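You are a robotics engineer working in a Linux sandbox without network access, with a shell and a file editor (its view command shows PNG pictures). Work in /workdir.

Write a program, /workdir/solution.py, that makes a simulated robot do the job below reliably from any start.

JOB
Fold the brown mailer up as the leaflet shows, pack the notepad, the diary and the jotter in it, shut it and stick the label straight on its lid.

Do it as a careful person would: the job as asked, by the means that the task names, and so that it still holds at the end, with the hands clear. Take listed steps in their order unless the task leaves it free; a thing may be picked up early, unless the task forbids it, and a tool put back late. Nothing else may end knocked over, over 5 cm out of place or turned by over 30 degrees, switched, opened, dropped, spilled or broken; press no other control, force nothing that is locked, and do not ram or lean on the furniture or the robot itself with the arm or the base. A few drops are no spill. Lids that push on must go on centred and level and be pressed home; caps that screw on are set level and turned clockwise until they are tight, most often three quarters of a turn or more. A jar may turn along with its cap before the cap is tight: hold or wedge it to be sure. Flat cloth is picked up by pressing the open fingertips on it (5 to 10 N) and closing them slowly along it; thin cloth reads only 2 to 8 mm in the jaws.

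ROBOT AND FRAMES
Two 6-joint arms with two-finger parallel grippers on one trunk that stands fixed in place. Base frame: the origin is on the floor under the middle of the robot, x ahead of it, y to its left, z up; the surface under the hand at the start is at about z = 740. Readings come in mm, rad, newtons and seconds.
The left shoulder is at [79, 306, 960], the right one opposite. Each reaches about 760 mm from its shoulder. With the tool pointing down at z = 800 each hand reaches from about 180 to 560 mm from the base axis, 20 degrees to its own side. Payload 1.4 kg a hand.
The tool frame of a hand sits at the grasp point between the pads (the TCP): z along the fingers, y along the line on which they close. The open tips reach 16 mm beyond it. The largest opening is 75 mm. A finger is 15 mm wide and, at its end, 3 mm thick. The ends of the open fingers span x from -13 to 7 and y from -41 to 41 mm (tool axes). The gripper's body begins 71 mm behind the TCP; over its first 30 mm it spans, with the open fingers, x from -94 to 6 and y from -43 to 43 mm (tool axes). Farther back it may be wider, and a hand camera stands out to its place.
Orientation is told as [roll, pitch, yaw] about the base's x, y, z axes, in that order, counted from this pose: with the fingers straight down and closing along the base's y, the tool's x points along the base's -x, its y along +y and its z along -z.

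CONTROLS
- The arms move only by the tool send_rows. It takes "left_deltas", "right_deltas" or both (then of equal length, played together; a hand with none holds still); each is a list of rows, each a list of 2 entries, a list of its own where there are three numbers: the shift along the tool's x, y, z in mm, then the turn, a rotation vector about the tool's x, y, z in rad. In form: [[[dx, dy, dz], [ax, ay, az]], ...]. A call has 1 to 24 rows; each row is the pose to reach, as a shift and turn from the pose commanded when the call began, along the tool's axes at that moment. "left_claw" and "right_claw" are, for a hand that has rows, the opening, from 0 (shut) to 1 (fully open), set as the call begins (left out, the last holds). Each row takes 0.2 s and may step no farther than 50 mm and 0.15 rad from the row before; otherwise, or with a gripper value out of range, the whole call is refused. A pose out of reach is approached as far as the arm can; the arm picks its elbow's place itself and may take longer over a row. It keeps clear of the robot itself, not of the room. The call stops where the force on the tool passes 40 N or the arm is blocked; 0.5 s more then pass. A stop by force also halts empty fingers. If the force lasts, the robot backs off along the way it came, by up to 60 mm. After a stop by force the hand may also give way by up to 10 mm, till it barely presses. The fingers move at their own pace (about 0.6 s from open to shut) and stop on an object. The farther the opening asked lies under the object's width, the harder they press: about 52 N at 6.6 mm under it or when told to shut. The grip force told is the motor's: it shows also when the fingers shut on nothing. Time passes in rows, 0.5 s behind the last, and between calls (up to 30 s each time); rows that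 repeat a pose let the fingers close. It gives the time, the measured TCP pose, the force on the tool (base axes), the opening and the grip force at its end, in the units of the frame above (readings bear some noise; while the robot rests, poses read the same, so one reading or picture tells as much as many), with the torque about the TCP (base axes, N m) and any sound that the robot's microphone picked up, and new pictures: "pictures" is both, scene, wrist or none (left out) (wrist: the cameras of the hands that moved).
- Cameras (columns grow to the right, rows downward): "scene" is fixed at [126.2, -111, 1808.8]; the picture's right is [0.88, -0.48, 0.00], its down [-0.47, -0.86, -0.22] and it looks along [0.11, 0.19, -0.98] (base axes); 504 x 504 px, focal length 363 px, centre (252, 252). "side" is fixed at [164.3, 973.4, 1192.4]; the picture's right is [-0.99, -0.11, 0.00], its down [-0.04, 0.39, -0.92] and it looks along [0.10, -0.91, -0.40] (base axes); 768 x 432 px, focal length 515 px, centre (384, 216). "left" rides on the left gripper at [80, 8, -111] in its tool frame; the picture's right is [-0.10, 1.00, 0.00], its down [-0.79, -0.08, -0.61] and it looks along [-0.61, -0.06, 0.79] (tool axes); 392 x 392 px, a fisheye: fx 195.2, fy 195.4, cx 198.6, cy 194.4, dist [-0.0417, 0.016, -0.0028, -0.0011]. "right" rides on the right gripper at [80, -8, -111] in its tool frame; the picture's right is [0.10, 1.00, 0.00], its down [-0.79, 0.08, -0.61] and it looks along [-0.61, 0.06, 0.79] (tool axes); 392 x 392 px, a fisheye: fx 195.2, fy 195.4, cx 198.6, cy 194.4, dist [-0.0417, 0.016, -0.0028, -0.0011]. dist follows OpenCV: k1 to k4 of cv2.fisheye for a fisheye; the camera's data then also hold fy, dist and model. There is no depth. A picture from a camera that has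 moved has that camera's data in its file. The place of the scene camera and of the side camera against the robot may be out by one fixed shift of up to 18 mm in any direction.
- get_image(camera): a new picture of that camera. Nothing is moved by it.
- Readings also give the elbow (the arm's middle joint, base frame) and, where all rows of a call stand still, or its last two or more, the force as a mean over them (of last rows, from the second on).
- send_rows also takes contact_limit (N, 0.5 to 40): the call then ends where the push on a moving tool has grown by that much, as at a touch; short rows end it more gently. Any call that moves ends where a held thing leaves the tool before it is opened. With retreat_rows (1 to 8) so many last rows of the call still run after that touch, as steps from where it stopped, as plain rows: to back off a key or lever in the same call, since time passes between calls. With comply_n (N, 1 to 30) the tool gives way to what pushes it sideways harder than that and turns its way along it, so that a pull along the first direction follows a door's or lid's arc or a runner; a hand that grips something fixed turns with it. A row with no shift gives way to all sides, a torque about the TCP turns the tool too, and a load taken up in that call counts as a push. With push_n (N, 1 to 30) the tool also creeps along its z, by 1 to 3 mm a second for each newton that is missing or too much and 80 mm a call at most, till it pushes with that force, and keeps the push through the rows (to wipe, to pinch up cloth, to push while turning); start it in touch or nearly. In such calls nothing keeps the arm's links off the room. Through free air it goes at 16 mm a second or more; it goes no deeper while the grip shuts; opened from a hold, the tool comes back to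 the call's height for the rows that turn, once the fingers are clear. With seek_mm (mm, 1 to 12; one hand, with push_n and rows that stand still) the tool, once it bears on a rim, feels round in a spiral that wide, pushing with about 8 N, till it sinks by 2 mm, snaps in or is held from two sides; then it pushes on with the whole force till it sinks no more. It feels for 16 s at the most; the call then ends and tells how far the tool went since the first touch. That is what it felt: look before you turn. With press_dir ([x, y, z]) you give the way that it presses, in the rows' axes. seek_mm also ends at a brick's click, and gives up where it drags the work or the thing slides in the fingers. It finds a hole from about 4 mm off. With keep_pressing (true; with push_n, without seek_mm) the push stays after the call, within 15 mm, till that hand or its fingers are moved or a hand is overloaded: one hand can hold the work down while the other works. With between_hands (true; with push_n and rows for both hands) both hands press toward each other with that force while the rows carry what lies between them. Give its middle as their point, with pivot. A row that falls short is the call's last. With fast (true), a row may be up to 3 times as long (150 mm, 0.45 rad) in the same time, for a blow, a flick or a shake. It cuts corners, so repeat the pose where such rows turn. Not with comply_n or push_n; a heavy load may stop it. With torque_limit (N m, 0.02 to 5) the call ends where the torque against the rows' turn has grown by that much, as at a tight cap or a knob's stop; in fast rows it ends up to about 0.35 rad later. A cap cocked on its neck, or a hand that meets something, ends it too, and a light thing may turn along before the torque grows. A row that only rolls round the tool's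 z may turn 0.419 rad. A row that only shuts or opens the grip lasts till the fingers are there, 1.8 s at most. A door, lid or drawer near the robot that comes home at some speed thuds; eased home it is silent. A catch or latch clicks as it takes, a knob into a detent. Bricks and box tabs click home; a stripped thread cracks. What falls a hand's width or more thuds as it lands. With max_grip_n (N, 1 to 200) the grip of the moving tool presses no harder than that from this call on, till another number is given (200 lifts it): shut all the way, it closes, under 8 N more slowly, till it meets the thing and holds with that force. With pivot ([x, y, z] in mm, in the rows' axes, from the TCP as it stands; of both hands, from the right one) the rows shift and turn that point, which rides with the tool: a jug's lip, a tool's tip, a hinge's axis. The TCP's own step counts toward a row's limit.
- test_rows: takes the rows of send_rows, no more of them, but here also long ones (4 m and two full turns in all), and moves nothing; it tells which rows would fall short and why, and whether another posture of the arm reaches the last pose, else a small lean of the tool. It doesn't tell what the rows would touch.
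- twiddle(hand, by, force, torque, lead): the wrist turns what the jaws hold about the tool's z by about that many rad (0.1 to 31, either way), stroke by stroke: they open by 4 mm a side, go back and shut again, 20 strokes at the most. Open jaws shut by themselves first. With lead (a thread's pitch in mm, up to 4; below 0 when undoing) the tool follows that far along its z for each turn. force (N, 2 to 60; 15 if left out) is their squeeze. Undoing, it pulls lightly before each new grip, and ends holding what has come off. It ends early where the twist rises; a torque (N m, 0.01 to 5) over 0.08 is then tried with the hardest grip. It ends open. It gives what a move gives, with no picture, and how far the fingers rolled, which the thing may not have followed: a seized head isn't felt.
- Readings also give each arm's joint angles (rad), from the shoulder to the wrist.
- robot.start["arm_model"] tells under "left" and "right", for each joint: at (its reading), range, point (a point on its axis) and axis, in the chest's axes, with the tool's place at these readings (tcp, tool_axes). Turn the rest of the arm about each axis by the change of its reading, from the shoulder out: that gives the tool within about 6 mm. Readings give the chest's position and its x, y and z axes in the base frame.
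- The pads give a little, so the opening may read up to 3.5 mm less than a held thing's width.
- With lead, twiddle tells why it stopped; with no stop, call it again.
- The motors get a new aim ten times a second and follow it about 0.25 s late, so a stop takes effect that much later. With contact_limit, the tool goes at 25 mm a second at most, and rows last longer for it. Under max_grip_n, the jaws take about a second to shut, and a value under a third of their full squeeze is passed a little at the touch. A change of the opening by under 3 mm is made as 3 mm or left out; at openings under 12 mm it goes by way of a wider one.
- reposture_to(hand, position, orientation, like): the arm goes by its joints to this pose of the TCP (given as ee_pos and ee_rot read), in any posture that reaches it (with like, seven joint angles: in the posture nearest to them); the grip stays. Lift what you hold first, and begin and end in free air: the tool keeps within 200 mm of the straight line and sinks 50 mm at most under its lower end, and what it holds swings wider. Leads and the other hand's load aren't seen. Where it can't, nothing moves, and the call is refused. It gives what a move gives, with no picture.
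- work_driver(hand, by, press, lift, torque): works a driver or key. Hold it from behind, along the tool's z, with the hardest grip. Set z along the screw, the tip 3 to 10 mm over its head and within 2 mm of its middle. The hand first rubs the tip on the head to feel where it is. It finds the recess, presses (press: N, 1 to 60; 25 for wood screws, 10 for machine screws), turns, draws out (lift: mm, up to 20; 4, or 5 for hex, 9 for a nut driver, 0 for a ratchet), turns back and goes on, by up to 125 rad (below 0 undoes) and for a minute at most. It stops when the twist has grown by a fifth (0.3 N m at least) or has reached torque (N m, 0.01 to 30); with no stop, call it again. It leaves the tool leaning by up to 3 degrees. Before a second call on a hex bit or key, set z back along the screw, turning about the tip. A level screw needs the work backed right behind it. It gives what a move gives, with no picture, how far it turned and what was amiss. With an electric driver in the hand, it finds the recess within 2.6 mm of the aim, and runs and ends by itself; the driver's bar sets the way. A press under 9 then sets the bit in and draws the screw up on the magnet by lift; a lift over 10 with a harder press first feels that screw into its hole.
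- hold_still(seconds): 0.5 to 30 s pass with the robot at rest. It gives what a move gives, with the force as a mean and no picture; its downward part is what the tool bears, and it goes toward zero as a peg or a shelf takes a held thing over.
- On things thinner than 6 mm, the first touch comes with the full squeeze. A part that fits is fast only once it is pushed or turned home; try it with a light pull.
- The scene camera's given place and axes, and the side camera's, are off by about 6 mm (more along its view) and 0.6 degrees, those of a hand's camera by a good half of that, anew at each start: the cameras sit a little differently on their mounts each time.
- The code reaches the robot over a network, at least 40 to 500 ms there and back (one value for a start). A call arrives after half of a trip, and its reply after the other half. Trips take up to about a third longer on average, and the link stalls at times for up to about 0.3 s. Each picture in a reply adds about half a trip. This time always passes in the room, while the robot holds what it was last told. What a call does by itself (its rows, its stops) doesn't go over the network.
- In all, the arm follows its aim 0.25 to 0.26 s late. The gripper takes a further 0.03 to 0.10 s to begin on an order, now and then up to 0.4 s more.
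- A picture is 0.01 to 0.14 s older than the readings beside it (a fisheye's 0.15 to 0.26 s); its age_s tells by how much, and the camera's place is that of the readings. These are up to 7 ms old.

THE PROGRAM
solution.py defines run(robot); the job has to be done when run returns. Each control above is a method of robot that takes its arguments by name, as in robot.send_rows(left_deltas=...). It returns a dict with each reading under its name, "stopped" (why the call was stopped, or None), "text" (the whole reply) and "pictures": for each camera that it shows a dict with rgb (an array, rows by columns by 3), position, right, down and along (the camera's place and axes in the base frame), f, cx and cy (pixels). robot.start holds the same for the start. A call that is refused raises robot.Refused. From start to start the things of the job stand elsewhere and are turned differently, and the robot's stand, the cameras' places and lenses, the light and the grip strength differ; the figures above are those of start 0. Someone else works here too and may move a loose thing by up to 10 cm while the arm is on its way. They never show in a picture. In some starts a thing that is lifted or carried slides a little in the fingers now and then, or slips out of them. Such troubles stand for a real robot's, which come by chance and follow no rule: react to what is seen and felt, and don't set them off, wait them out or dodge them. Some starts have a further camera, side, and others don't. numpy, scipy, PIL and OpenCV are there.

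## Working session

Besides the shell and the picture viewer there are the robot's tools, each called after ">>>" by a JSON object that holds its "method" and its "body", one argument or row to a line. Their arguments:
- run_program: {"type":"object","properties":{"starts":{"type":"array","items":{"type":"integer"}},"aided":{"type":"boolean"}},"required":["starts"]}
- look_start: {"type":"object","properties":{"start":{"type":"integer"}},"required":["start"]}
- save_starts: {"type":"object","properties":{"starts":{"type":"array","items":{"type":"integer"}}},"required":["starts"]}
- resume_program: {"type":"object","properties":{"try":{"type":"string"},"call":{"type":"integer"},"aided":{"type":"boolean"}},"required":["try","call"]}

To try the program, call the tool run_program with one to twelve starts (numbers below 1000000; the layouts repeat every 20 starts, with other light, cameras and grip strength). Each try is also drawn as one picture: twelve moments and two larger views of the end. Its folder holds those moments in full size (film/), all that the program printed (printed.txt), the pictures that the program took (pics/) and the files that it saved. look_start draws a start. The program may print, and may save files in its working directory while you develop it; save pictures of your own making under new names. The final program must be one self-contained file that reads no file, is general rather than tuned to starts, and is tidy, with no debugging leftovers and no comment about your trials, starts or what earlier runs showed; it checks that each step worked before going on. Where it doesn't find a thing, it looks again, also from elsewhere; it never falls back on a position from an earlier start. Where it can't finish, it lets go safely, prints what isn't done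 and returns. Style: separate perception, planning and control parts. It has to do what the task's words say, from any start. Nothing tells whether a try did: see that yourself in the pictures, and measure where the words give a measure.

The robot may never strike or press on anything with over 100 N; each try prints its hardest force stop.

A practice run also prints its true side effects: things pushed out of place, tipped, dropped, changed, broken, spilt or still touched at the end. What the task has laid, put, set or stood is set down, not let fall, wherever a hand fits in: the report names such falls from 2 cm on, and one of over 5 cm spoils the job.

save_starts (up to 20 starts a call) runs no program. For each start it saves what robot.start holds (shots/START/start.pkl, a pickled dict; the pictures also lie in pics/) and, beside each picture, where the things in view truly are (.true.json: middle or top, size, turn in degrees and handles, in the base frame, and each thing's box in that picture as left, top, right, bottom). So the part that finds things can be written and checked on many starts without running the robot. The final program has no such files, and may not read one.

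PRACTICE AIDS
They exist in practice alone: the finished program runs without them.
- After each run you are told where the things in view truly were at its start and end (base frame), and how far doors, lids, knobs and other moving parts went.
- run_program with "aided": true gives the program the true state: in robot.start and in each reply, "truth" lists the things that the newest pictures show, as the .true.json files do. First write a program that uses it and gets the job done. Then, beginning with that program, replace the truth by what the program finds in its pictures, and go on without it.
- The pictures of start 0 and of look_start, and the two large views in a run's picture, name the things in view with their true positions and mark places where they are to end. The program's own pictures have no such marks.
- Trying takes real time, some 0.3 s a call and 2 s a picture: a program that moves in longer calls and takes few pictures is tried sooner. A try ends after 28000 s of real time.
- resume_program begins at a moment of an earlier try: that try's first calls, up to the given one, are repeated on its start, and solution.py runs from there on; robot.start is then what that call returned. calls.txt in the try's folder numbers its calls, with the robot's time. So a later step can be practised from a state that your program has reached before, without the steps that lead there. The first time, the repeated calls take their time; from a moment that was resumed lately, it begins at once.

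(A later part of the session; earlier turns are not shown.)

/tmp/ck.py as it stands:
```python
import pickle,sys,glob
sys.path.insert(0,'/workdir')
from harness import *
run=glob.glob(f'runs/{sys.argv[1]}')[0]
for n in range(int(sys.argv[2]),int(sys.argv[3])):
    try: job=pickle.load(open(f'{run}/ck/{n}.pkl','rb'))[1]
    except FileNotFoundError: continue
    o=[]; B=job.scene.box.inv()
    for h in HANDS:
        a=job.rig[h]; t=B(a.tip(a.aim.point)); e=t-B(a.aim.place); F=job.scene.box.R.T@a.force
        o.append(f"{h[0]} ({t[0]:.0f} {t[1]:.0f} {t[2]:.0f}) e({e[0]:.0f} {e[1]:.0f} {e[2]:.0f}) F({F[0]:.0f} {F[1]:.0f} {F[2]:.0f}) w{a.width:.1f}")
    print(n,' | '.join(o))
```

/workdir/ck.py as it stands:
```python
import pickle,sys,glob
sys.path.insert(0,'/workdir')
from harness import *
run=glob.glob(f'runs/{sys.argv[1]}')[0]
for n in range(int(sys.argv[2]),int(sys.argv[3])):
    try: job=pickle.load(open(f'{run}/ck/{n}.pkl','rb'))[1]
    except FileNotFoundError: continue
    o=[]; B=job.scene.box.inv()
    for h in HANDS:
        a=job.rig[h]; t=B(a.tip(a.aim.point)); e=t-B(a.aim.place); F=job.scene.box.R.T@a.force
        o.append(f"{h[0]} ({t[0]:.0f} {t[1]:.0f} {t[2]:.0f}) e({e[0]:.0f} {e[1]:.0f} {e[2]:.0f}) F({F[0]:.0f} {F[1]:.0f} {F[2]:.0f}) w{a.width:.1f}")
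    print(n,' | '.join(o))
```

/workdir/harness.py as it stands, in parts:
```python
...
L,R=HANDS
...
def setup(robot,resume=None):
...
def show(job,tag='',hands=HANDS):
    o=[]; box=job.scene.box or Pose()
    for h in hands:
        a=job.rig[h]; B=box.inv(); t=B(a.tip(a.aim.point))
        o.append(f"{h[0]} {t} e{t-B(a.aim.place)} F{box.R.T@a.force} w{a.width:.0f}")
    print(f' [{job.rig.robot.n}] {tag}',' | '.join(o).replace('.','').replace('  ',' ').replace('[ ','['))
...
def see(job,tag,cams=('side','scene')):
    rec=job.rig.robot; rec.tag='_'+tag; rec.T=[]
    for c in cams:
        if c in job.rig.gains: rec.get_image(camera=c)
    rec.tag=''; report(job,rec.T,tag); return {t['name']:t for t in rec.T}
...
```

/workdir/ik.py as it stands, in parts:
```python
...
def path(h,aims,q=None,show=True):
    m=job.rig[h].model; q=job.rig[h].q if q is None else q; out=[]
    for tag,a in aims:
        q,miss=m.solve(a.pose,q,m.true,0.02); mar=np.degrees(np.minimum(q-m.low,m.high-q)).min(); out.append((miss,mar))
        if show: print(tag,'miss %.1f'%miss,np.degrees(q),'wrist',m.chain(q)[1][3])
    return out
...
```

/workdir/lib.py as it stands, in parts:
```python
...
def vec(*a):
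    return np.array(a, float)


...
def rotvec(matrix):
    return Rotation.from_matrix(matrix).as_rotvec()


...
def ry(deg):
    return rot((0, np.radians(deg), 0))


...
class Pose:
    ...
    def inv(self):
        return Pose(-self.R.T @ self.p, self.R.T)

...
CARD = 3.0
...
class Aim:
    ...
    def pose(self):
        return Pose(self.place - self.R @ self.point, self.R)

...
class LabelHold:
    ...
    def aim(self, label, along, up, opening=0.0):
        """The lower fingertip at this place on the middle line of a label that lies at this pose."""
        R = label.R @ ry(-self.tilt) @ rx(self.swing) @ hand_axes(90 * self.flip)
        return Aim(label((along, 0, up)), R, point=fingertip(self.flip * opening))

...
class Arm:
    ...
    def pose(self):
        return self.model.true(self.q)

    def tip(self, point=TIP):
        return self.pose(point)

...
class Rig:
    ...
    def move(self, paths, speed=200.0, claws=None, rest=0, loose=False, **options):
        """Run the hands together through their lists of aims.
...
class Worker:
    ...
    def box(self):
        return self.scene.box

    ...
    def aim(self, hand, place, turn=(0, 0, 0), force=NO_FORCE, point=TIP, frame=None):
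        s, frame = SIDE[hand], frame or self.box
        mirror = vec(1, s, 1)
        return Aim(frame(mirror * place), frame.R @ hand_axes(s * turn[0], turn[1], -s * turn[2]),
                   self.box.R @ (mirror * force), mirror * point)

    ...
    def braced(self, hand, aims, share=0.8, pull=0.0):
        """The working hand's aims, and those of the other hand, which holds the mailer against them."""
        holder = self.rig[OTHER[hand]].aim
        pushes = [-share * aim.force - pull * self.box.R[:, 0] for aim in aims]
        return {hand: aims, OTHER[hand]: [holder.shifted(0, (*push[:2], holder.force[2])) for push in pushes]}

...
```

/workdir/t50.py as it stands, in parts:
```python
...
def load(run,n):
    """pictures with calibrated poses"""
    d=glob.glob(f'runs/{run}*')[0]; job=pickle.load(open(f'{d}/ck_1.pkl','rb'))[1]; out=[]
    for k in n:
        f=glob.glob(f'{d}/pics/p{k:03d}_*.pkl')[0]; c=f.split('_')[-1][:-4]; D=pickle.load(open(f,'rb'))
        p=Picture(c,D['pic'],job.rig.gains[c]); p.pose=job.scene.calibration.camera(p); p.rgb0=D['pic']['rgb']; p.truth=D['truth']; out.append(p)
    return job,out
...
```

```bash
cd /workdir && python3 ck.py 138_start34 148 160; python3 ck.py 138_start37 194 202;  cat > solution.py <<'EOF'
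import sys; sys.path.insert(0,'/workdir')
from harness import *
@guard
def run(robot):
    job=setup(robot,('138_start34',155))
    self=job(BoxFolder); rig=job.rig; hand=LEFT
    def on(angle, moment=0.0, gap=2.0, turn=(0, 0, 25)):
        backward, _, tangent = ry(angle).T
        radius = np.interp(angle, (110, 145), (40, 46))
        return self.aim(hand, vec(-59, 24, CARD / 2) - radius * backward - gap * tangent, turn,
                        moment / radius * (tangent + 0.3 * backward))
    under = (-85, 25, 25)
    for steps in ([(48, 0, 14, under), (62, 50, 6, under), (80, 200, 5, (-85, 20, 25))], [(98, 340, 6, (-60, 10, 25))],
            [(115, 400, 7, (-25, 0, 25))], [(130, 460, 5)], [(145, 750)], [(157, 1050)], [(164, 1300)]):
        rig.move(self.braced(hand,[on(*s) for s in steps]),speed=80); show(job,str(steps[-1][0])); see(job,f'a{steps[-1][0]}',('side','scene','right'))
EOF
```

```text
148 l (3 201 152) e(1 1 2) F(0 -1 -2) w74.8 | r (-101 -77 76) e(1 0 1) F(3 4 -1) w29.6
149 l (3 201 152) e(2 1 2) F(1 -1 -1) w74.8 | r (-10 -81 99) e(-0 -1 -1) F(-3 -2 -0) w0.0
150 l (3 201 152) e(2 1 2) F(-1 -0 -2) w74.8 | r (25 -56 51) e(0 -1 1) F(-6 -4 1) w0.0
151 l (3 201 152) e(2 1 2) F(2 1 -0) w74.8 | r (25 -55 13) e(-0 -0 1) F(1 -1 2) w0.0
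152 l (3 201 152) e(2 1 2) F(1 -0 -0) w74.8 | r (25 -54 3) e(0 1 3) F(-2 -2 3) w0.0
153 l (3 201 152) e(2 1 2) F(1 0 -2) w74.8 | r (23 -57 -1) e(-3 -3 -4) F(1 1 16) w0.0
154 l (-111 44 102) e(1 0 2) F(1 2 3) w0.0 | r (22 -57 -1) e(-3 -3 -4) F(2 -1 15) w0.0
155 l (-112 25 27) e(-0 1 1) F(1 1 2) w0.0 | r (22 -57 -1) e(-3 -3 -4) F(1 -0 16) w0.0
156 l (-42 35 16) e(-19 11 -14) F(-11 -1 11) w0.0 | r (22 -55 -0) e(-3 -1 -3) F(3 -0 13) w0.0
157 l (-57 43 1) e(-41 19 -16) F(-5 -1 27) w0.0 | r (24 -56 -1) e(-2 -2 -4) F(-2 -1 15) w0.0
158 l (-102 27 40) e(2 3 -2) F(5 1 -3) w0.0 | r (25 -57 -1) e(-1 -3 -4) F(1 -0 15) w0.0
194 l (18 198 151) e(-1 1 1) F(-1 -1 -1) w75.0 | r (25 -56 12) e(0 -1 -0) F(0 1 1) w0.0
195 l (18 198 151) e(-1 1 1) F(-1 -1 -1) w75.0 | r (26 -55 5) e(1 -0 5) F(0 -1 4) w0.0
196 l (18 198 151) e(-1 1 1) F(-1 -1 -0) w75.0 | r (24 -58 1) e(-2 -3 -4) F(-3 0 11) w0.0
197 l (-112 45 101) e(-0 1 1) F(3 -1 1) w0.0 | r (25 -59 0) e(-1 -4 -4) F(-2 -1 13) w0.0
198 l (-114 27 26) e(-2 3 -0) F(2 2 3) w0.0 | r (25 -59 0) e(-1 -4 -4) F(-2 0 12) w0.0
199 l (-20 25 30) e(3 1 0) F(-8 -1 14) w0.0 | r (24 -57 1) e(-3 -2 -4) F(-2 0 12) w0.0
200 l (-16 25 13) e(-1 1 -3) F(-2 0 30) w0.0 | r (26 -59 0) e(0 -4 -4) F(-1 -1 14) w0.0
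201 l (-105 23 42) e(-1 -1 0) F(5 1 -2) w0.0 | r (26 -59 0) e(-0 -4 -4) F(-1 -0 14) w0.0
```

>>> {"method": "resume_program", "body": {
  "try": "138_start34",
  "call": 155,
  "aided": true
}}

```text
start 34: the program ran to its end; ended at 268 s after 28 calls; force stops 0; side effects: order box is still touched; order box front is still touched; picture: runs/141_start34/film.png
truly, at the start (base frame, mm): brown mailer middle [360.0, 73.0, 741.0], turned -90.0 degrees; notepad middle [290.0, 380.0, 748.0], turned -83.0 degrees; brown mailer inside top [364.0, 72.0, 743.0], turned -90.0 degrees; diary middle [402.0, 365.0, 748.0], turned 111.0 degrees; jotter middle [539.0, 346.0, 748.0], turned -61.0 degrees; label middle [404.0, -226.0, 815.0], turned -97.0 degrees; brown mailer right front ear middle [273.0, -58.0, 741.0], turned to -0.0 degrees (shut 90.0, open 0.0); brown mailer front wall middle [272.0, 73.0, 741.0], turned to 0.0 degrees (shut 90.0, open 0.0); brown mailer right outer wall middle [360.0, -65.0, 741.0], turned to -0.0 degrees (shut 90.0, open 0.0); brown mailer right wall top middle [360.0, -97.0, 741.0], turned to 0.0 degrees (shut 90.0, open 0.0); brown mailer right inner wall middle [359.0, -129.0, 741.0], turned to 0.0 degrees (shut 90.0, open 0.0); brown mailer right back ear middle [446.0, -59.0, 741.0], turned to 0.0 degrees (shut 90.0, open 0.0); brown mailer back wall middle [448.0, 72.0, 741.0], turned to -0.0 degrees (shut 90.0, open 0.0); brown mailer left front ear middle [274.0, 204.0, 741.0], turned to -0.0 degrees (shut 90.0, open 0.0); label feeder middle [442.0, -230.0, 777.0], turned -97.0 degrees; brown mailer left outer wall middle [361.0, 210.0, 741.0], turned to -0.0 degrees (shut 90.0, open 0.0)
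truly, at the end (base frame, mm): brown mailer middle [399.0, 135.0, 741.0], turned -89.0 degrees; notepad middle [283.0, 431.0, 748.0], turned -83.0 degrees; brown mailer inside top [403.0, 135.0, 743.0], turned -89.0 degrees; diary middle [405.0, 446.0, 748.0], turned 112.0 degrees; jotter middle [511.0, 444.0, 748.0], turned -60.0 degrees; label middle [404.0, -226.0, 815.0], turned -97.0 degrees; brown mailer front wall middle [367.0, 135.0, 751.0], turned to 161.7 degrees (shut 90.0, open 0.0); brown mailer right outer wall middle [400.0, -3.0, 742.0], turned to 0.1 degrees (shut 90.0, open 0.0); brown mailer right front ear middle [359.0, 25.0, 775.0], turned to -78.8 degrees (shut 90.0, open 0.0); brown mailer right back ear middle [480.0, 5.0, 759.0], turned to 0.1 degrees (shut 90.0, open 0.0); brown mailer back wall middle [480.0, 136.0, 760.0], turned to 40.4 degrees (shut 90.0, open 0.0); brown mailer left front ear middle [357.0, 244.0, 775.0], turned to -78.8 degrees (shut 90.0, open 0.0); brown mailer right wall top middle [400.0, -35.0, 742.0], turned to 0.2 degrees (shut 90.0, open 0.0); brown mailer left outer wall middle [398.0, 272.0, 742.0], turned to 0.1 degrees (shut 90.0, open 0.0); brown mailer right inner wall middle [401.0, -67.0, 742.0], turned to -0.0 degrees (shut 90.0, open 0.0); brown mailer right lid wing middle [548.0, 18.0, 817.0], turned to 0.1 degrees (shut 90.0, open 0.0)
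truly, parts that move: brown mailer right front ear turns from 90 (shut) to 0 (open) degrees: -0 at the start, -78.9 to -0 on the way, -78.8 at the end; brown mailer front wall turns from 90 (shut) to 0 (open) degrees: 0 at the start, 0 to 161.7 on the way, 161.7 at the end; brown mailer right outer wall turns from 90 (shut) to 0 (open) degrees: -0 at the start, -0 to 0.8 on the way, 0.1 at the end; brown mailer right wall top turns from 90 (shut) to 0 (open) degrees: 0 at the start, 0 to 0.3 on the way, 0.2 at the end; brown mailer right inner wall turns from 90 (shut) to 0 (open) degrees: 0 at the start, 0 to 0 on the way, -0 at the end; brown mailer right back ear turns from 90 (shut) to 0 (open) degrees: 0 at the start, 0 to 0.1 on the way, 0.1 at the end; brown mailer back wall turns from 90 (shut) to 0 (open) degrees: -0 at the start, -0 to 83 on the way, 40.4 at the end; brown mailer left front ear turns from 90 (shut) to 0 (open) degrees: -0 at the start, -78.9 to -0 on the way, -78.8 at the end
```

```bash
cd /workdir && ./lg 141 60; ls runs/141_start34/pics/p*png
```

```text
#### 141_start34
resumed at 155 off 0.2
 [156] 80 l [-66 26 41] e[5 2 1] F[-7 2 -1] w0 | r [21 -56 0] e[-4 -1 -3] F[3 -1 13] w0
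 [159] a80 (394,133,4) front=84
 [160] 98 l [-43 26 43] e[16 2 1] F[-7 0 2] w0 | r [21 -55 0] e[-4 -1 -3] F[3 0 11] w0
 [163] a98 (400,135,1) front=107 ERR(-7,-4,4)
 [164] 115 l [-29 27 37] e[19 3 -5] F[-7 -1 3] w0 | r [21 -55 0] e[-4 -1 -3] F[3 -0 12] w0
 [167] a115 (400,135,1) front=131 ERR(-7,-4,4)
 [168] 130 l [-24 26 35] e[10 2 -3] F[-5 0 6] w0 | r [22 -56 -0] e[-3 -1 -3] F[-1 -1 13] w0
 [171] a130 (400,135,1) front=137 Lfe=-5 Rfe=-5 ERR(-7,-4,4)
 [172] 145 l [-21 25 29] e[2 1 -1] F[-9 -0 16] w0 | r [22 -55 -0] e[-3 -1 -3] F[1 -0 12] w0
 [175] a145 (401,136,1) front=146 Lfe=-23 Rfe=-23 ERR(-7,-4,4)
 [176] 157 l [-18 26 21] e[-1 2 0] F[-3 1 22] w0 | r [23 -56 -1] e[-3 -1 -4] F[-1 -1 13] w0
 [179] a157 (400,136,1) front=160 Lfe=-74 Rfe=-74 ERR(-7,-4,4)
 [180] 164 l [-18 26 14] e[-2 2 -2] F[-3 1 30] w0 | r [24 -57 -1] e[-2 -2 -4] F[0 1 14] w0
 [183] a164 (400,136,1) Lfe=-79 Rfe=-79 ERR(-7,-4,4)
END
runs/141_start34/pics/p157_a80_side.png
runs/141_start34/pics/p158_a80_scene.png
runs/141_start34/pics/p159_a80_right.png
runs/141_start34/pics/p161_a98_side.png
runs/141_start34/pics/p162_a98_scene.png
runs/141_start34/pics/p163_a98_right.png
runs/141_start34/pics/p165_a115_side.png
runs/141_start34/pics/p166_a115_scene.png
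runs/141_start34/pics/p167_a115_right.png
runs/141_start34/pics/p169_a130_side.png
runs/141_start34/pics/p170_a130_scene.png
runs/141_start34/pics/p171_a130_right.png
runs/141_start34/pics/p173_a145_side.png
runs/141_start34/pics/p174_a145_scene.png
runs/141_start34/pics/p175_a145_right.png
runs/141_start34/pics/p177_a157_side.png
runs/141_start34/pics/p178_a157_scene.png
runs/141_start34/pics/p179_a157_right.png
runs/141_start34/pics/p181_a164_side.png
runs/141_start34/pics/p182_a164_scene.png
runs/141_start34/pics/p183_a164_right.png
```

```bash
cd /workdir; for s in 36 41; do echo "### $s"; awk '/^== 7/,/^END/' runs/138_start$s/log.txt | sed -E 's/ +$//; s/  +/ /g; s/array//g' | cut -c1-190 | head -30; done
```

```text
### 36
== 7 fold_left_wall @244
 [258] click_home/lock_side: heard: click, click
 [265] loc fold_left_wall (401,3,-3) Lfe=90 Li=99 Lo=90 Lt=80
 [273] loc fold_left_wall (364,-1,-0) back=89
== 8 pack @273
 [276] fetch notepad [329. 299.] -4 moved 0 err -1,-1,-0
 [278] fetch notepad [327. 299.] -4 moved 2 err ?
 [286] loc stow (364,-1,-0)
 [294] packed notepad True (([-3., -5., 11.]), 1, 0)
 [297] fetch diary [469. 330.] 163 moved 5 err -1,-4,-0
 [299] fetch diary [469. 329.] 163 moved 1 err ?
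 [307] loc stow (360,-1,0)
 [315] packed diary True (([ 6., -6., 8.]), -2, 0)
 [318] fetch jotter [526. 422.] 168 moved 4 err -0,0,1
 [320] fetch jotter [525. 420.] 168 moved 2 err ?
 [328] loc stow (409,-166,19)
 [336] packed jotter True (([-2., 5., 27.]), -2, 0)
== 9 fold_flaps @336
 [339] loc fold_flaps (409,-166,19)
 BLOCKED the left hand cannot reach [418. -12. 864.] pinch_lid/fold_flaps
 [348] loc fold_flaps (409,-166,19)
 BLOCKED the left hand cannot reach [416. -12. 864.] pinch_lid/fold_flaps
 [356] loc fold_flaps (409,-166,19)
 BLOCKED the left hand cannot reach [417. -12. 864.] pinch_lid/fold_flaps
 [364] loc fold_flaps (409,-166,19)
Trying again: the lid is not caught.
 [371] loc start_over (409,-166,19)
 [374] loc fold_flaps (409,-166,19)
 BLOCKED the left hand cannot reach [417. -11. 864.] pinch_lid/fold_flaps
 [382] loc fold_flaps (409,-166,19)
### 41
== 7 fold_left_wall @483
 [499] click_home/lock_side: heard: click, click
 [506] loc fold_left_wall (402,4,-3) Li=99 Lo=90 Lt=80
 [514] loc fold_left_wall (368,-1,-1) back=89 THINKS Li=106
== 8 pack @514
 [517] fetch notepad [543. 407.] 18 moved 1 err 3,0,-0
 [519] fetch notepad [546. 409.] 19 moved 4 err ?
 [527] loc stow (368,-1,-1)
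 [531] stow/pack: left hand out of reach, approached as far as the arm can: row 1 (row 1: the arm can't take that pose from this posture; short by 0.0 mm and 0.087 rad)
 BLOCKED the left hand falls short stow/pack
 [537] packed notepad True (([10., -6., 8.]), 0, 0)
 [540] fetch diary [535. 311.] 37 moved 4 err -2,1,0
 [542] fetch diary [536. 312.] 36 moved 2 err ?
 [550] loc stow (428,-183,14)
 [558] packed diary True (([-7., 8., 11.]), -1, 0)
 [561] fetch jotter [300. 251.] 90 moved 4 err 1,1,1
 [563] fetch jotter [300. 248.] 90 moved 3 err ?
 [571] loc stow (415,-185,16)
 [579] packed jotter True (([-8., 12., 27.]), -2, 0)
== 9 fold_flaps @579
 [582] loc fold_flaps (412,-186,16)
 BLOCKED the left hand cannot reach [427. -31. 864.] pinch_lid/fold_flaps
 [591] loc fold_flaps (412,-186,16)
 BLOCKED the left hand cannot reach [426. -32. 864.] pinch_lid/fold_flaps
 [599] loc fold_flaps (412,-186,16)
 BLOCKED the left hand cannot reach [427. -32. 864.] pinch_lid/fold_flaps
 [607] loc fold_flaps (413,-186,16)
Trying again: the lid is not caught.
 [614] loc start_over (413,-186,16)
 [617] loc fold_flaps (413,-186,16)
```

```bash
cd /workdir && cat > /tmp/q.py <<'EOF'
import pickle,sys,glob
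sys.path.insert(0,'/workdir')
from harness import *
np.set_printoptions(precision=2,suppress=True,linewidth=200)
run=glob.glob(f'runs/{sys.argv[1]}')[0]; h=sys.argv[4] if len(sys.argv)>4 else 'left'
for n in range(int(sys.argv[2]),int(sys.argv[3])):
    try: job=pickle.load(open(f'{run}/ck/{n}.pkl','rb'))[1]
    except FileNotFoundError: continue
    B=job.scene.box.inv(); a=job.rig[h]; t=B(a.tip(a.aim.point)); e=t-B(a.aim.place)
    print(n,t.round(),'e',e.round(),'F',a.force.round(),'w',a.width,'turn err',np.degrees(rotvec(a.pose.R@a.aim.R.T)).round(),'q',a.q)
print(a.model.low,a.model.high)
EOF
cp /tmp/q.py q.py; python3 q.py 138_start36 278 316; python3 q.py 138_start41 520 536
```

```text
278 [-36. 301. 109.] e [-0. -0. -1.] F [ 3. -1. -1.] w 75.0 turn err [-0. -0. -0.] q [-0.01  0.1   2.17  0.69  1.54 -0.09]
279 [-40. 300.  25.] e [-2. -1. -1.] F [ 0. -1.  2.] w 75.0 turn err [-0.  0. -0.] q [-0.02  0.31  2.34  0.33  1.53 -0.09]
280 [-40. 301.   3.] e [-3. -0. -1.] F [ 1. -1.  2.] w 75.0 turn err [-0.  0. -0.] q [-0.02  0.38  2.36  0.24  1.53 -0.09]
281 [-42. 301.   1.] e [-4.  0. -3.] F [-3. -1.  2.] w 55.2 turn err [-0.  0. -0.] q [-0.02  0.39  2.36  0.23  1.53 -0.1 ]
282 [-37. 300.  28.] e [ 1. -1. -0.] F [ 4. -1. -3.] w 55.2 turn err [-0.  0. -0.] q [-0.02  0.31  2.32  0.35  1.53 -0.09]
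286 [-15. 216.  29.] e [-1. -1. -3.] F [ 1.  0. -2.] w 55.2 turn err [-0.  0.  0.] q [ 0.32  0.32  2.31  0.33  1.42 -1.26]
287 [-8.  2. 73.] e [-2.  2. -3.] F [-3.  4.  0.] w 55.2 turn err [ 0.  0. -0.] q [ 0.83  0.61  1.63  0.68  1.52 -0.76]
288 [-1.  2. 22.] e [-1.  2. -3.] F [-1. -1.  0.] w 55.2 turn err [1. 0. 0.] q [ 0.82  0.73  1.66  0.54  1.52 -0.77]
289 [-1.  2.  8.] e [-1.  2.  0.] F [ 3. -3.  7.] w 55.2 turn err [1. 0. 0.] q [ 0.82  0.76  1.67  0.5   1.52 -0.77]
290 [ 0.  1. 10.] e [0. 1. 2.] F [0. 1. 0.] w 63.2 turn err [ 0.  0. -0.] q [ 0.82  0.75  1.67  0.5   1.52 -0.77]
291 [-12.   3.  93.] e [-0.  3. -2.] F [-2.  2. -2.] w 63.2 turn err [ 0.  0. -0.] q [ 0.83  0.57  1.61  0.74  1.52 -0.76]
293 [-22.  23. 123.] e [-2.  3. -2.] F [-1.  0. -1.] w 63.2 turn err [ 0. -0. -0.] q [ 0.82  0.45  1.67  0.8   1.52 -0.77]
294 [-26. 216. 131.] e [-1.  1.  1.] F [ 0. -0.  0.] w 63.2 turn err [ 0. -0.  0.] q [ 0.44  0.1   2.1   0.82  1.6  -1.14]
297 [102. 336. 140.] e [ 0. -0. -1.] F [-7. -0. -2.] w 63.2 turn err [-0.  0. -0.] q [-0.1   0.52  1.48  0.91  1.55 -0.03]
299 [107. 333. 109.] e [ 1. -0. -1.] F [-4. -0.  0.] w 75.0 turn err [-0. -0. -0.] q [-0.08  0.61  1.47  0.89  1.49 -0.39]
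300 [103. 332.  26.] e [-2. -1. -0.] F [0. 0. 1.] w 75.0 turn err [-0. -0. -0.] q [-0.08  0.73  1.63  0.62  1.48 -0.39]
301 [104. 331.   4.] e [-1. -1. -0.] F [ 0. -0.  1.] w 75.0 turn err [-0. -0. -0.] q [-0.08  0.78  1.64  0.56  1.49 -0.39]
302 [104. 332.   3.] e [-0. -1. -1.] F [2. 1. 2.] w 55.2 turn err [-0. -0. -0.] q [-0.08  0.78  1.65  0.55  1.49 -0.39]
303 [100. 331.  24.] e [-4. -1. -4.] F [-2. -0. -4.] w 55.2 turn err [-0.  1. -0.] q [-0.08  0.74  1.62  0.64  1.49 -0.39]
307 [-10. 215.  30.] e [-2.  0. -2.] F [ 4. -0. -2.] w 55.0 turn err [ 0.  0. -0.] q [ 0.33  0.31  2.31  0.34  1.42 -1.26]
308 [-8.  3. 75.] e [-2.  3. -1.] F [-3.  5.  1.] w 55.0 turn err [1. 0. 0.] q [ 0.84  0.6   1.63  0.69  1.53 -0.74]
309 [ 6. -7. 53.] e [ 6. -7. 12.] F [-0. -0.  8.] w 55.1 turn err [-2. -2.  0.] q [ 0.83  0.65  1.65  0.57  1.52 -0.75]
310 [ 7. -6. 36.] e [ 7. -6. 12.] F [-1. -1.  9.] w 55.0 turn err [-1. -2. -0.] q [ 0.83  0.69  1.67  0.52  1.53 -0.76]
311 [-1.  4. 19.] e [-1.  4. -5.] F [-1. -0.  1.] w 63.0 turn err [ 1.  0. -0.] q [ 0.83  0.72  1.69  0.52  1.53 -0.76]
312 [-13.   2.  94.] e [-1.  2. -1.] F [ 1.  1. -2.] w 63.0 turn err [ 0. -0. -0.] q [ 0.85  0.56  1.63  0.73  1.53 -0.74]
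314 [-22.  21. 126.] e [-2.  1.  1.] F [ 3. -4.  0.] w 63.0 turn err [ 0. -0. -0.] q [ 0.83  0.44  1.67  0.81  1.53 -0.75]
315 [-27. 213. 128.] e [-2. -2. -2.] F [ 2. -1.  0.] w 63.0 turn err [ 0. -0. -0.] q [ 0.46  0.09  2.12  0.81  1.61 -1.11]
[-2.58 -1.54  0.03 -1.54  0.03 -2.06] [3.02 2.06 3.05 1.54 3.11 2.06]
520 [171. 414.  25.] e [-0.  1. -1.] F [ 1. -1.  0.] w 74.8 turn err [0. 0. 0.] q [-0.21  1.06  0.99  0.86  1.62  0.13]
521 [170. 414.   3.] e [-2.  1. -1.] F [-0. -0.  1.] w 74.8 turn err [0. 0. 0.] q [-0.21  1.09  1.03  0.8   1.62  0.13]
522 [169. 414.   1.] e [-3.  1. -3.] F [1. 0. 2.] w 55.2 turn err [0. 1. 0.] q [-0.22  1.09  1.03  0.8   1.62  0.13]
523 [166. 413.  21.] e [-5.  0. -7.] F [-6. -1. -2.] w 55.2 turn err [0. 1. 0.] q [-0.21  1.07  0.99  0.88  1.62  0.13]
527 [-15. 217.  32.] e [-2.  1.  0.] F [ 5. -0. -2.] w 54.8 turn err [1. 1. 0.] q [ 0.35  0.31  2.3   0.31  1.46 -1.23]
528 [-5.  4. 75.] e [ 1.  4. -1.] F [-3.  4.  2.] w 54.8 turn err [1. 0. 1.] q [ 0.85  0.61  1.62  0.65  1.56 -0.72]
529 [ 8. -2. 28.] e [ 8. -2.  3.] F [ 1. -3.  4.] w 55.2 turn err [ 0. -1.  0.] q [ 0.85  0.72  1.65  0.48  1.57 -0.73]
530 [ 9. -6. 18.] e [ 9. -6. 10.] F [-2.  1.  9.] w 54.8 turn err [-1. -2.  0.] q [ 0.85  0.74  1.66  0.43  1.56 -0.73]
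531 [10. -7. 19.] e [10. -7. 11.] F [ 2. -2.  0.] w 62.8 turn err [-1. -2.  0.] q [ 0.85  0.73  1.66  0.43  1.56 -0.73]
532 [10. -7. 19.] e [10. -7. 11.] F [ 1. -2.  0.] w 68.0 turn err [-1. -2.  0.] q [ 0.85  0.73  1.66  0.43  1.56 -0.73]
533 [13. -2. 20.] e [ 3. -0.  2.] F [ 3. -4. -2.] w 68.0 turn err [-3. -3.  0.] q [ 0.85  0.69  1.76  0.31  1.58 -0.73]
534 [ -4.  17. 126.] e [-6. 10. -4.] F [-1.  1. -1.] w 68.0 turn err [-2. -3.  0.] q [ 0.84  0.41  1.72  0.63  1.57 -0.74]
[-2.58 -1.54  0.03 -1.54  0.03 -2.06] [3.02 2.06 3.05 1.54 3.11 2.06]
```

```bash
cd /workdir && ls runs/138_start36/pics/p30[4-7]*png runs/138_start36/pics/p28[3-6]*png runs/138_start41/pics/p52[4-7]*png; python3 - <<'EOF'
import cv2,numpy as np,glob
fs=['runs/138_start36/pics/p285_left.png','runs/138_start36/pics/p306_left.png','runs/138_start41/pics/p526_left.png','runs/138_start36/pics/p286_right.png','runs/138_start36/pics/p307_right.png','runs/138_start41/pics/p527_right.png']
im=[cv2.resize(cv2.imread(f),(480,480)) for f in fs]
cv2.imwrite('v/a.png',np.vstack([np.hstack(im[:3]),np.hstack(im[3:])]))
EOF
python3 - <<'EOF'
import pickle
for f in ['runs/138_start36/pics/p285_left.pkl','runs/138_start36/pics/p306_left.pkl','runs/138_start36/pics/p305_scene.pkl','runs/138_start41/pics/p526_left.pkl','runs/138_start41/pics/p525_scene.pkl']:
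    import sys; sys.path.insert(0,'/workdir')
    import os; os.chdir('/workdir')
    d=pickle.load(open(f,'rb')); print(f,[(t['name'],t['centre'],t.get('tilt')) for t in d['truth'] if t['name'] in('notepad','diary','jotter')])
EOF
```

```text
runs/138_start36/pics/p284_scene.png
runs/138_start36/pics/p285_left.png
runs/138_start36/pics/p286_right.png
runs/138_start36/pics/p305_scene.png
runs/138_start36/pics/p306_left.png
runs/138_start36/pics/p307_right.png
runs/138_start41/pics/p525_scene.png
runs/138_start41/pics/p526_left.png
runs/138_start41/pics/p527_right.png
runs/138_start36/pics/p285_left.pkl [('notepad', [357.0, 210.0, 776.0], 8), ('diary', [475.0, 337.0, 748.0], 0), ('jotter', [529.0, 425.0, 748.0], 0)]
runs/138_start36/pics/p306_left.pkl [('notepad', [369.0, -7.0, 751.0], 0), ('diary', [355.0, 215.0, 767.0], 8), ('jotter', [529.0, 425.0, 748.0], 0)]
runs/138_start36/pics/p305_scene.pkl [('notepad', [369.0, -7.0, 751.0], 0), ('diary', [356.0, 215.0, 767.0], 8), ('jotter', [529.0, 425.0, 748.0], 0)]
runs/138_start41/pics/p526_left.pkl [('notepad', [369.0, 214.0, 764.0], 14), ('diary', [551.0, 306.0, 748.0], 0), ('jotter', [314.0, 247.0, 748.0], 0)]
runs/138_start41/pics/p525_scene.pkl [('notepad', [369.0, 214.0, 764.0], 14), ('diary', [551.0, 306.0, 748.0], 0), ('jotter', [314.0, 247.0, 748.0], 0)]
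```

View /workdir/v/a.png

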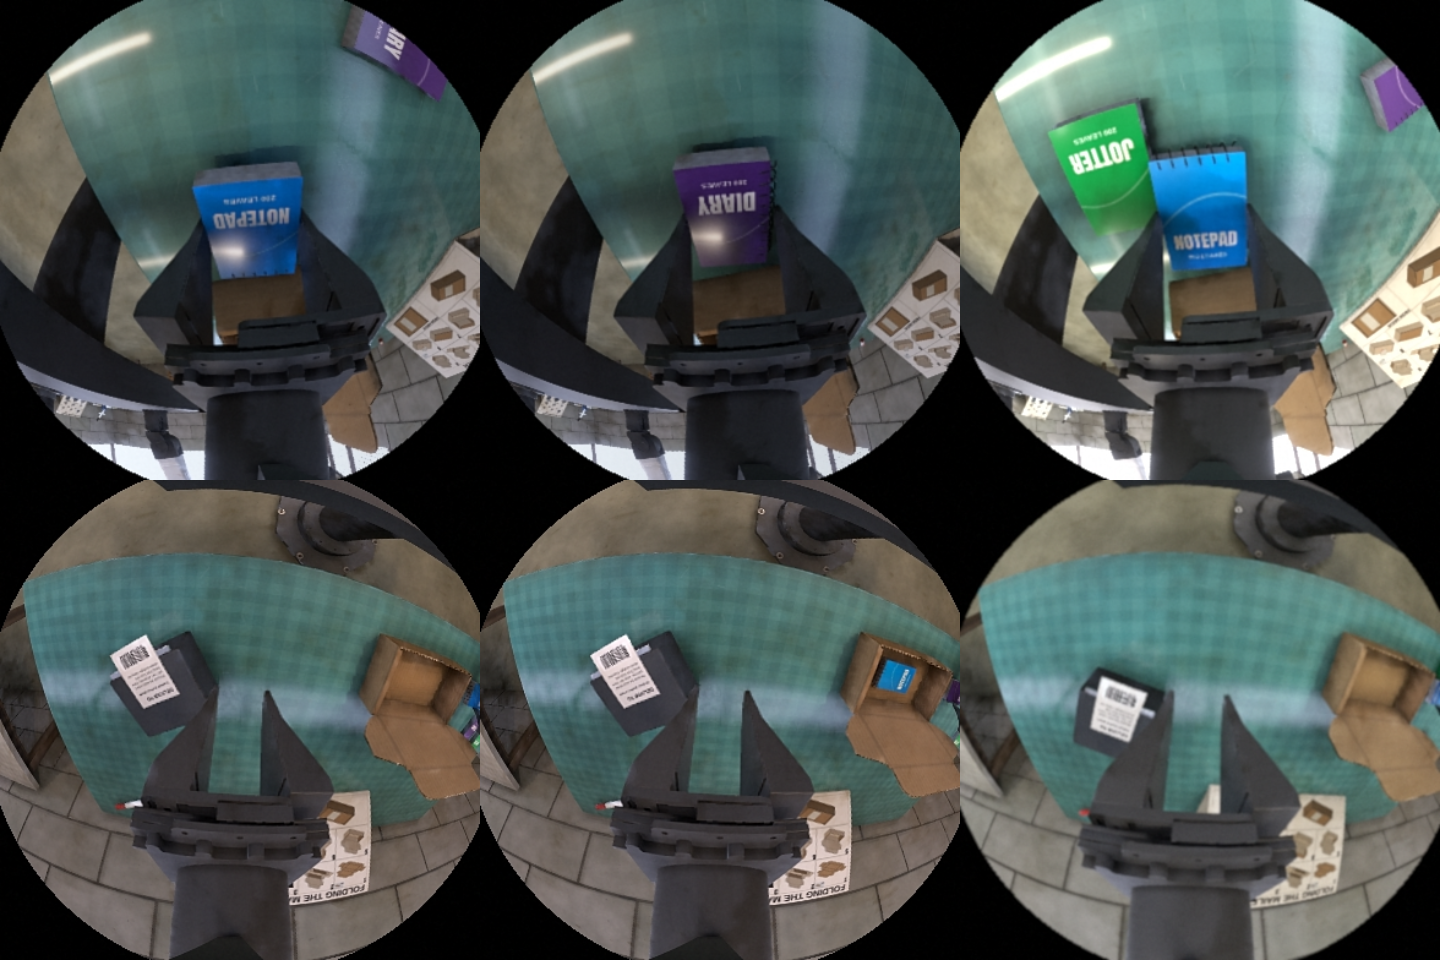

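```bash
cd /workdir && for s in 37 39 41 47; do echo "### $s"; awk '/^== 1 /,/^== 2/' runs/138_start$s/log.txt | sed -E 's/ +$//; s/  +/ /g; s/array//g' | cut -c1-150 | head -14; done; python3 q.py 138_start37 30 62 | cut -c1-150;  python3 q.py 138_start47 30 50 | cut -c1-150
```

```text
### 37
== 1 make_room @41
 [44] slide_one notepad [310. 400.] 102 moved 0 err 1,3,1
 [54] slide_one notepad [309. 440.] 103 moved 4 err 1,1,0
 [57] slide_one jotter [621. 349.] 116 moved 1 err -1,2,-1
 [70] slide_one jotter [618. 412.] 117 moved 217 err -1,2,0
 [73] slide_one jotter [619. 411.] 117 moved 1 err -1,1,-0
 [86] slide_one jotter [616. 421.] 118 moved 208 err -2,1,1
 [89] slide_one jotter [616. 420.] 117 moved 2 err -1,-1,0
 [102] slide_one jotter [593. 452.] 118 moved 171 err -1,0,1
 [105] slide_one jotter [593. 451.] 118 moved 1 err -2,-0,0
 [115] slide_one jotter [466. 563.] 119 moved 3 err -1,3,1
== 2 place_blank @115
### 39
== 1 make_room @41
 [44] slide_one jotter [530. 326.] 91 moved 1 err 1,-0,2
 [57] slide_one jotter [537. 341.] 88 moved 281 err 1,3,-1
 [60] slide_one jotter [538. 341.] 86 moved 1 err 2,2,-2
 [72] slide_one jotter [425. 599.] 89 moved 3 err -1,-1,-0
== 2 place_blank @72
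### 41
== 1 make_room @41
 [44] slide_one diary [572. 276.] 36 moved 3 err -2,-2,0
 [54] slide_one diary [534. 311.] 37 moved 2 err -3,1,1
 [57] slide_one jotter [420. 231.] 90 moved 2 err -2,-0,1
 [67] slide_one jotter [418. 310.] 90 moved 3 err 1,-1,1
 [70] slide_one notepad [579. 141.] 18 moved 2 err 1,-1,-0
 [83] slide_one notepad [582. 148.] 18 moved 278 err 4,0,1
 [86] slide_one notepad [582. 148.] 19 moved 1 err 4,-0,1
 [99] slide_one notepad [584. 166.] 18 moved 261 err 3,-0,1
 [102] slide_one notepad [581. 164.] 18 moved 4 err -0,-2,1
 [115] slide_one notepad [585. 166.] 18 moved 261 err 3,-0,1
 [118] slide_one notepad [583. 164.] 18 moved 3 err 1,-2,1
 [131] slide_one notepad [590. 207.] 17 moved 223 err 3,0,-0
 [134] slide_one notepad [590. 205.] 17 moved 2 err 3,-2,-0
### 47
== 1 make_room @41
 [44] slide_one notepad [548. 292.] 98 moved 0 err 0,0,-0
 [54] slide_one notepad [537. 371.] 99 moved 1 err -0,0,0
 [57] slide_one diary [428. 239.] 115 moved 0 err 0,-2,-1
 [62] slide/slide_one: stopped in row 16 (left hand): the force on the tool passed its limit at 40 N (the readings are from after the stop); the comma
 BLOCKED stopped in row 16 (left hand): the force on the tool passed its limit slide/slide_one
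 [67] slide_one diary [432. 257.] 116 moved 253 err 1,-0,-1
 [70] slide_one diary [431. 256.] 116 moved 1 err 0,-1,-1
 [75] slide/slide_one: stopped in row 17 (left hand): the force on the tool passed its limit at 40 N (the readings are from after the stop); the comma
 BLOCKED stopped in row 17 (left hand): the force on the tool passed its limit slide/slide_one
 [80] slide_one diary [441. 261.] 118 moved 247 err 1,-0,1
 [83] slide_one diary [442. 262.] 118 moved 1 err 2,-0,1
 [88] slide/slide_one: stopped in row 14 (left hand): the force on the tool passed its limit at 41 N (the readings are from after the stop); the comma
 BLOCKED stopped in row 14 (left hand): the force on the tool passed its limit slide/slide_one
33 [-161.  208.  200.] e [-1. -1.  0.] F [ 0. -1. -2.] w 0.0 turn err [0. 0. 0.] q [-0.1   0.16  1.75  1.23  1.57 -0.1 ]
37 [-161.  208.  201.] e [-1. -1.  1.] F [-0. -2. -2.] w 0.0 turn err [0. 0. 0.] q [-0.1   0.15  1.75  1.23  1.57 -0.1 ]
41 [-28. 221. 199.] e [-1. -0. -1.] F [-7.  2. -2.] w 0.0 turn err [0. 0. 0.] q [-0.01  0.69  0.99  1.45  1.57 -0.  ]
44 [-190.  273.  141.] e [ 1.  0. -0.] F [4. 1. 0.] w 0.0 turn err [ 0.  0. -0.] q [-0.38  0.24  1.9   1.    1.58 -0.  ]
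45 [-192.  272.   65.] e [-1. -1. -1.] F [-2. -1.  3.] w 0.0 turn err [-0.  0. -0.] q [-0.45  0.34  2.1   0.7   1.38 -0.45]
46 [-192.  272.   24.] e [-2. -1. -1.] F [-1. -2.  3.] w 0.0 turn err [-0.  0. -0.] q [-0.45  0.44  2.15  0.54  1.38 -0.45]
47 [-192.  272.   17.] e [-1. -1.  4.] F [ 2. -0.  6.] w 0.0 turn err [-0.  0. -0.] q [-0.45  0.47  2.16  0.51  1.38 -0.45]
48 [-192.  272.   17.] e [ 0. -0.  0.] F [3. 2. 4.] w 0.0 turn err [-0. -0. -0.] q [-0.45  0.46  2.16  0.51  1.38 -0.45]
49 [-208.  312.   17.] e [-1. -2. -0.] F [-2. -4.  6.] w 0.0 turn err [-0.  0.  0.] q [-0.57  0.53  2.05  0.58  1.38 -0.57]
50 [-207.  311.   18.] e [ 1. -1.  1.] F [4. 2. 0.] w 0.0 turn err [-0. -0.  0.] q [-0.57  0.52  2.06  0.58  1.38 -0.57]
51 [-208.  311.   67.] e [-0. -1.  1.] F [ 1. -1. -3.] w 0.0 turn err [-0.  0.  0.] q [-0.57  0.39  2.    0.76  1.38 -0.57]
54 [-207.  313.  141.] e [-0. -1. -0.] F [-3. -1. -2.] w 0.0 turn err [-0.  0. -0.] q [-0.53  0.29  1.82  1.02  1.57 -0.01]
57 [ 88. 307. 140.] e [-2. -1. -1.] F [-6.  1. -1.] w 0.0 turn err [ 0.  0. -0.] q [-0.1   0.59  1.49  0.38  1.57 -0.01]
58 [119. 319.  64.] e [-2. -2. -2.] F [-1.  0.  0.] w 0.0 turn err [ 0.  0. -0.] q [-0.14  0.77  1.59 -0.01  1.39 -0.08]
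59 [120. 320.  25.] e [-0. -1.  0.] F [ 1. -0.  3.] w 0.0 turn err [ 0.  0. -0.] q [-0.15  0.86  1.61 -0.12  1.39 -0.08]
60 [125. 323.  19.] e [4. 2. 6.] F [-1.  0.  4.] w 0.0 turn err [ 0. -1. -0.] q [-0.15  0.88  1.61 -0.16  1.39 -0.08]
61 [123. 322.  18.] e [-2. -1. -2.] F [-7. -1.  8.] w 0.0 turn err [-0.  0. -0.] q [-0.15  0.88  1.59 -0.12  1.39 -0.08]
[-2.58 -1.54  0.03 -1.54  0.03 -2.06] [3.02 2.06 3.05 1.54 3.11 2.06]
33 [ -1. 246. 200.] e [-1. -0.  0.] F [-2. -1. -1.] w 0.0 turn err [ 0.  0. -0.] q [-0.09  0.15  1.76  1.26  1.55 -0.12]
37 [ -1. 246. 200.] e [-1.  0.  0.] F [-2. -1. -1.] w 0.0 turn err [ 0.  0. -0.] q [-0.09  0.15  1.76  1.26  1.55 -0.12]
41 [132. 241. 198.] e [-1.  0. -2.] F [-7.  1. -4.] w 0.0 turn err [ 0.  0. -0.] q [ 0.01  0.68  1.02  1.47  1.55 -0.03]
44 [231. 250. 140.] e [-0. -1. -1.] F [ 8. -1.  1.] w 0.0 turn err [-0.  0.  0.] q [ 0.02  0.55  1.5   0.6   1.55 -0.03]
45 [227. 250.  62.] e [-4. -1. -4.] F [-4. -2. -0.] w 0.0 turn err [ 0.  1. -0.] q [-0.05  0.72  1.52  0.5   1.35 -0.05]
46 [229. 251.  24.] e [-2. -0. -1.] F [ 0. -1.  2.] w 0.0 turn err [ 0.  0. -0.] q [-0.05  0.79  1.57  0.36  1.35 -0.05]
47 [230. 252.  18.] e [-1.  0.  5.] F [-1. -0.  3.] w 0.0 turn err [ 0. -0. -0.] q [-0.05  0.81  1.58  0.34  1.35 -0.05]
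48 [229. 252.  18.] e [-1.  0. -0.] F [ 3. -2.  2.] w 0.0 turn err [ 0. -0. -0.] q [-0.05  0.81  1.58  0.34  1.35 -0.05]
49 [203. 328.  17.] e [-1.  1. -1.] F [ 5. -1.  4.] w 0.0 turn err [ 0. -0.  0.] q [-0.23  0.81  1.56  0.38  1.29 -0.21]
[-2.58 -1.54  0.03 -1.54  0.03 -2.06] [3.02 2.06 3.05 1.54 3.11 2.06]
```

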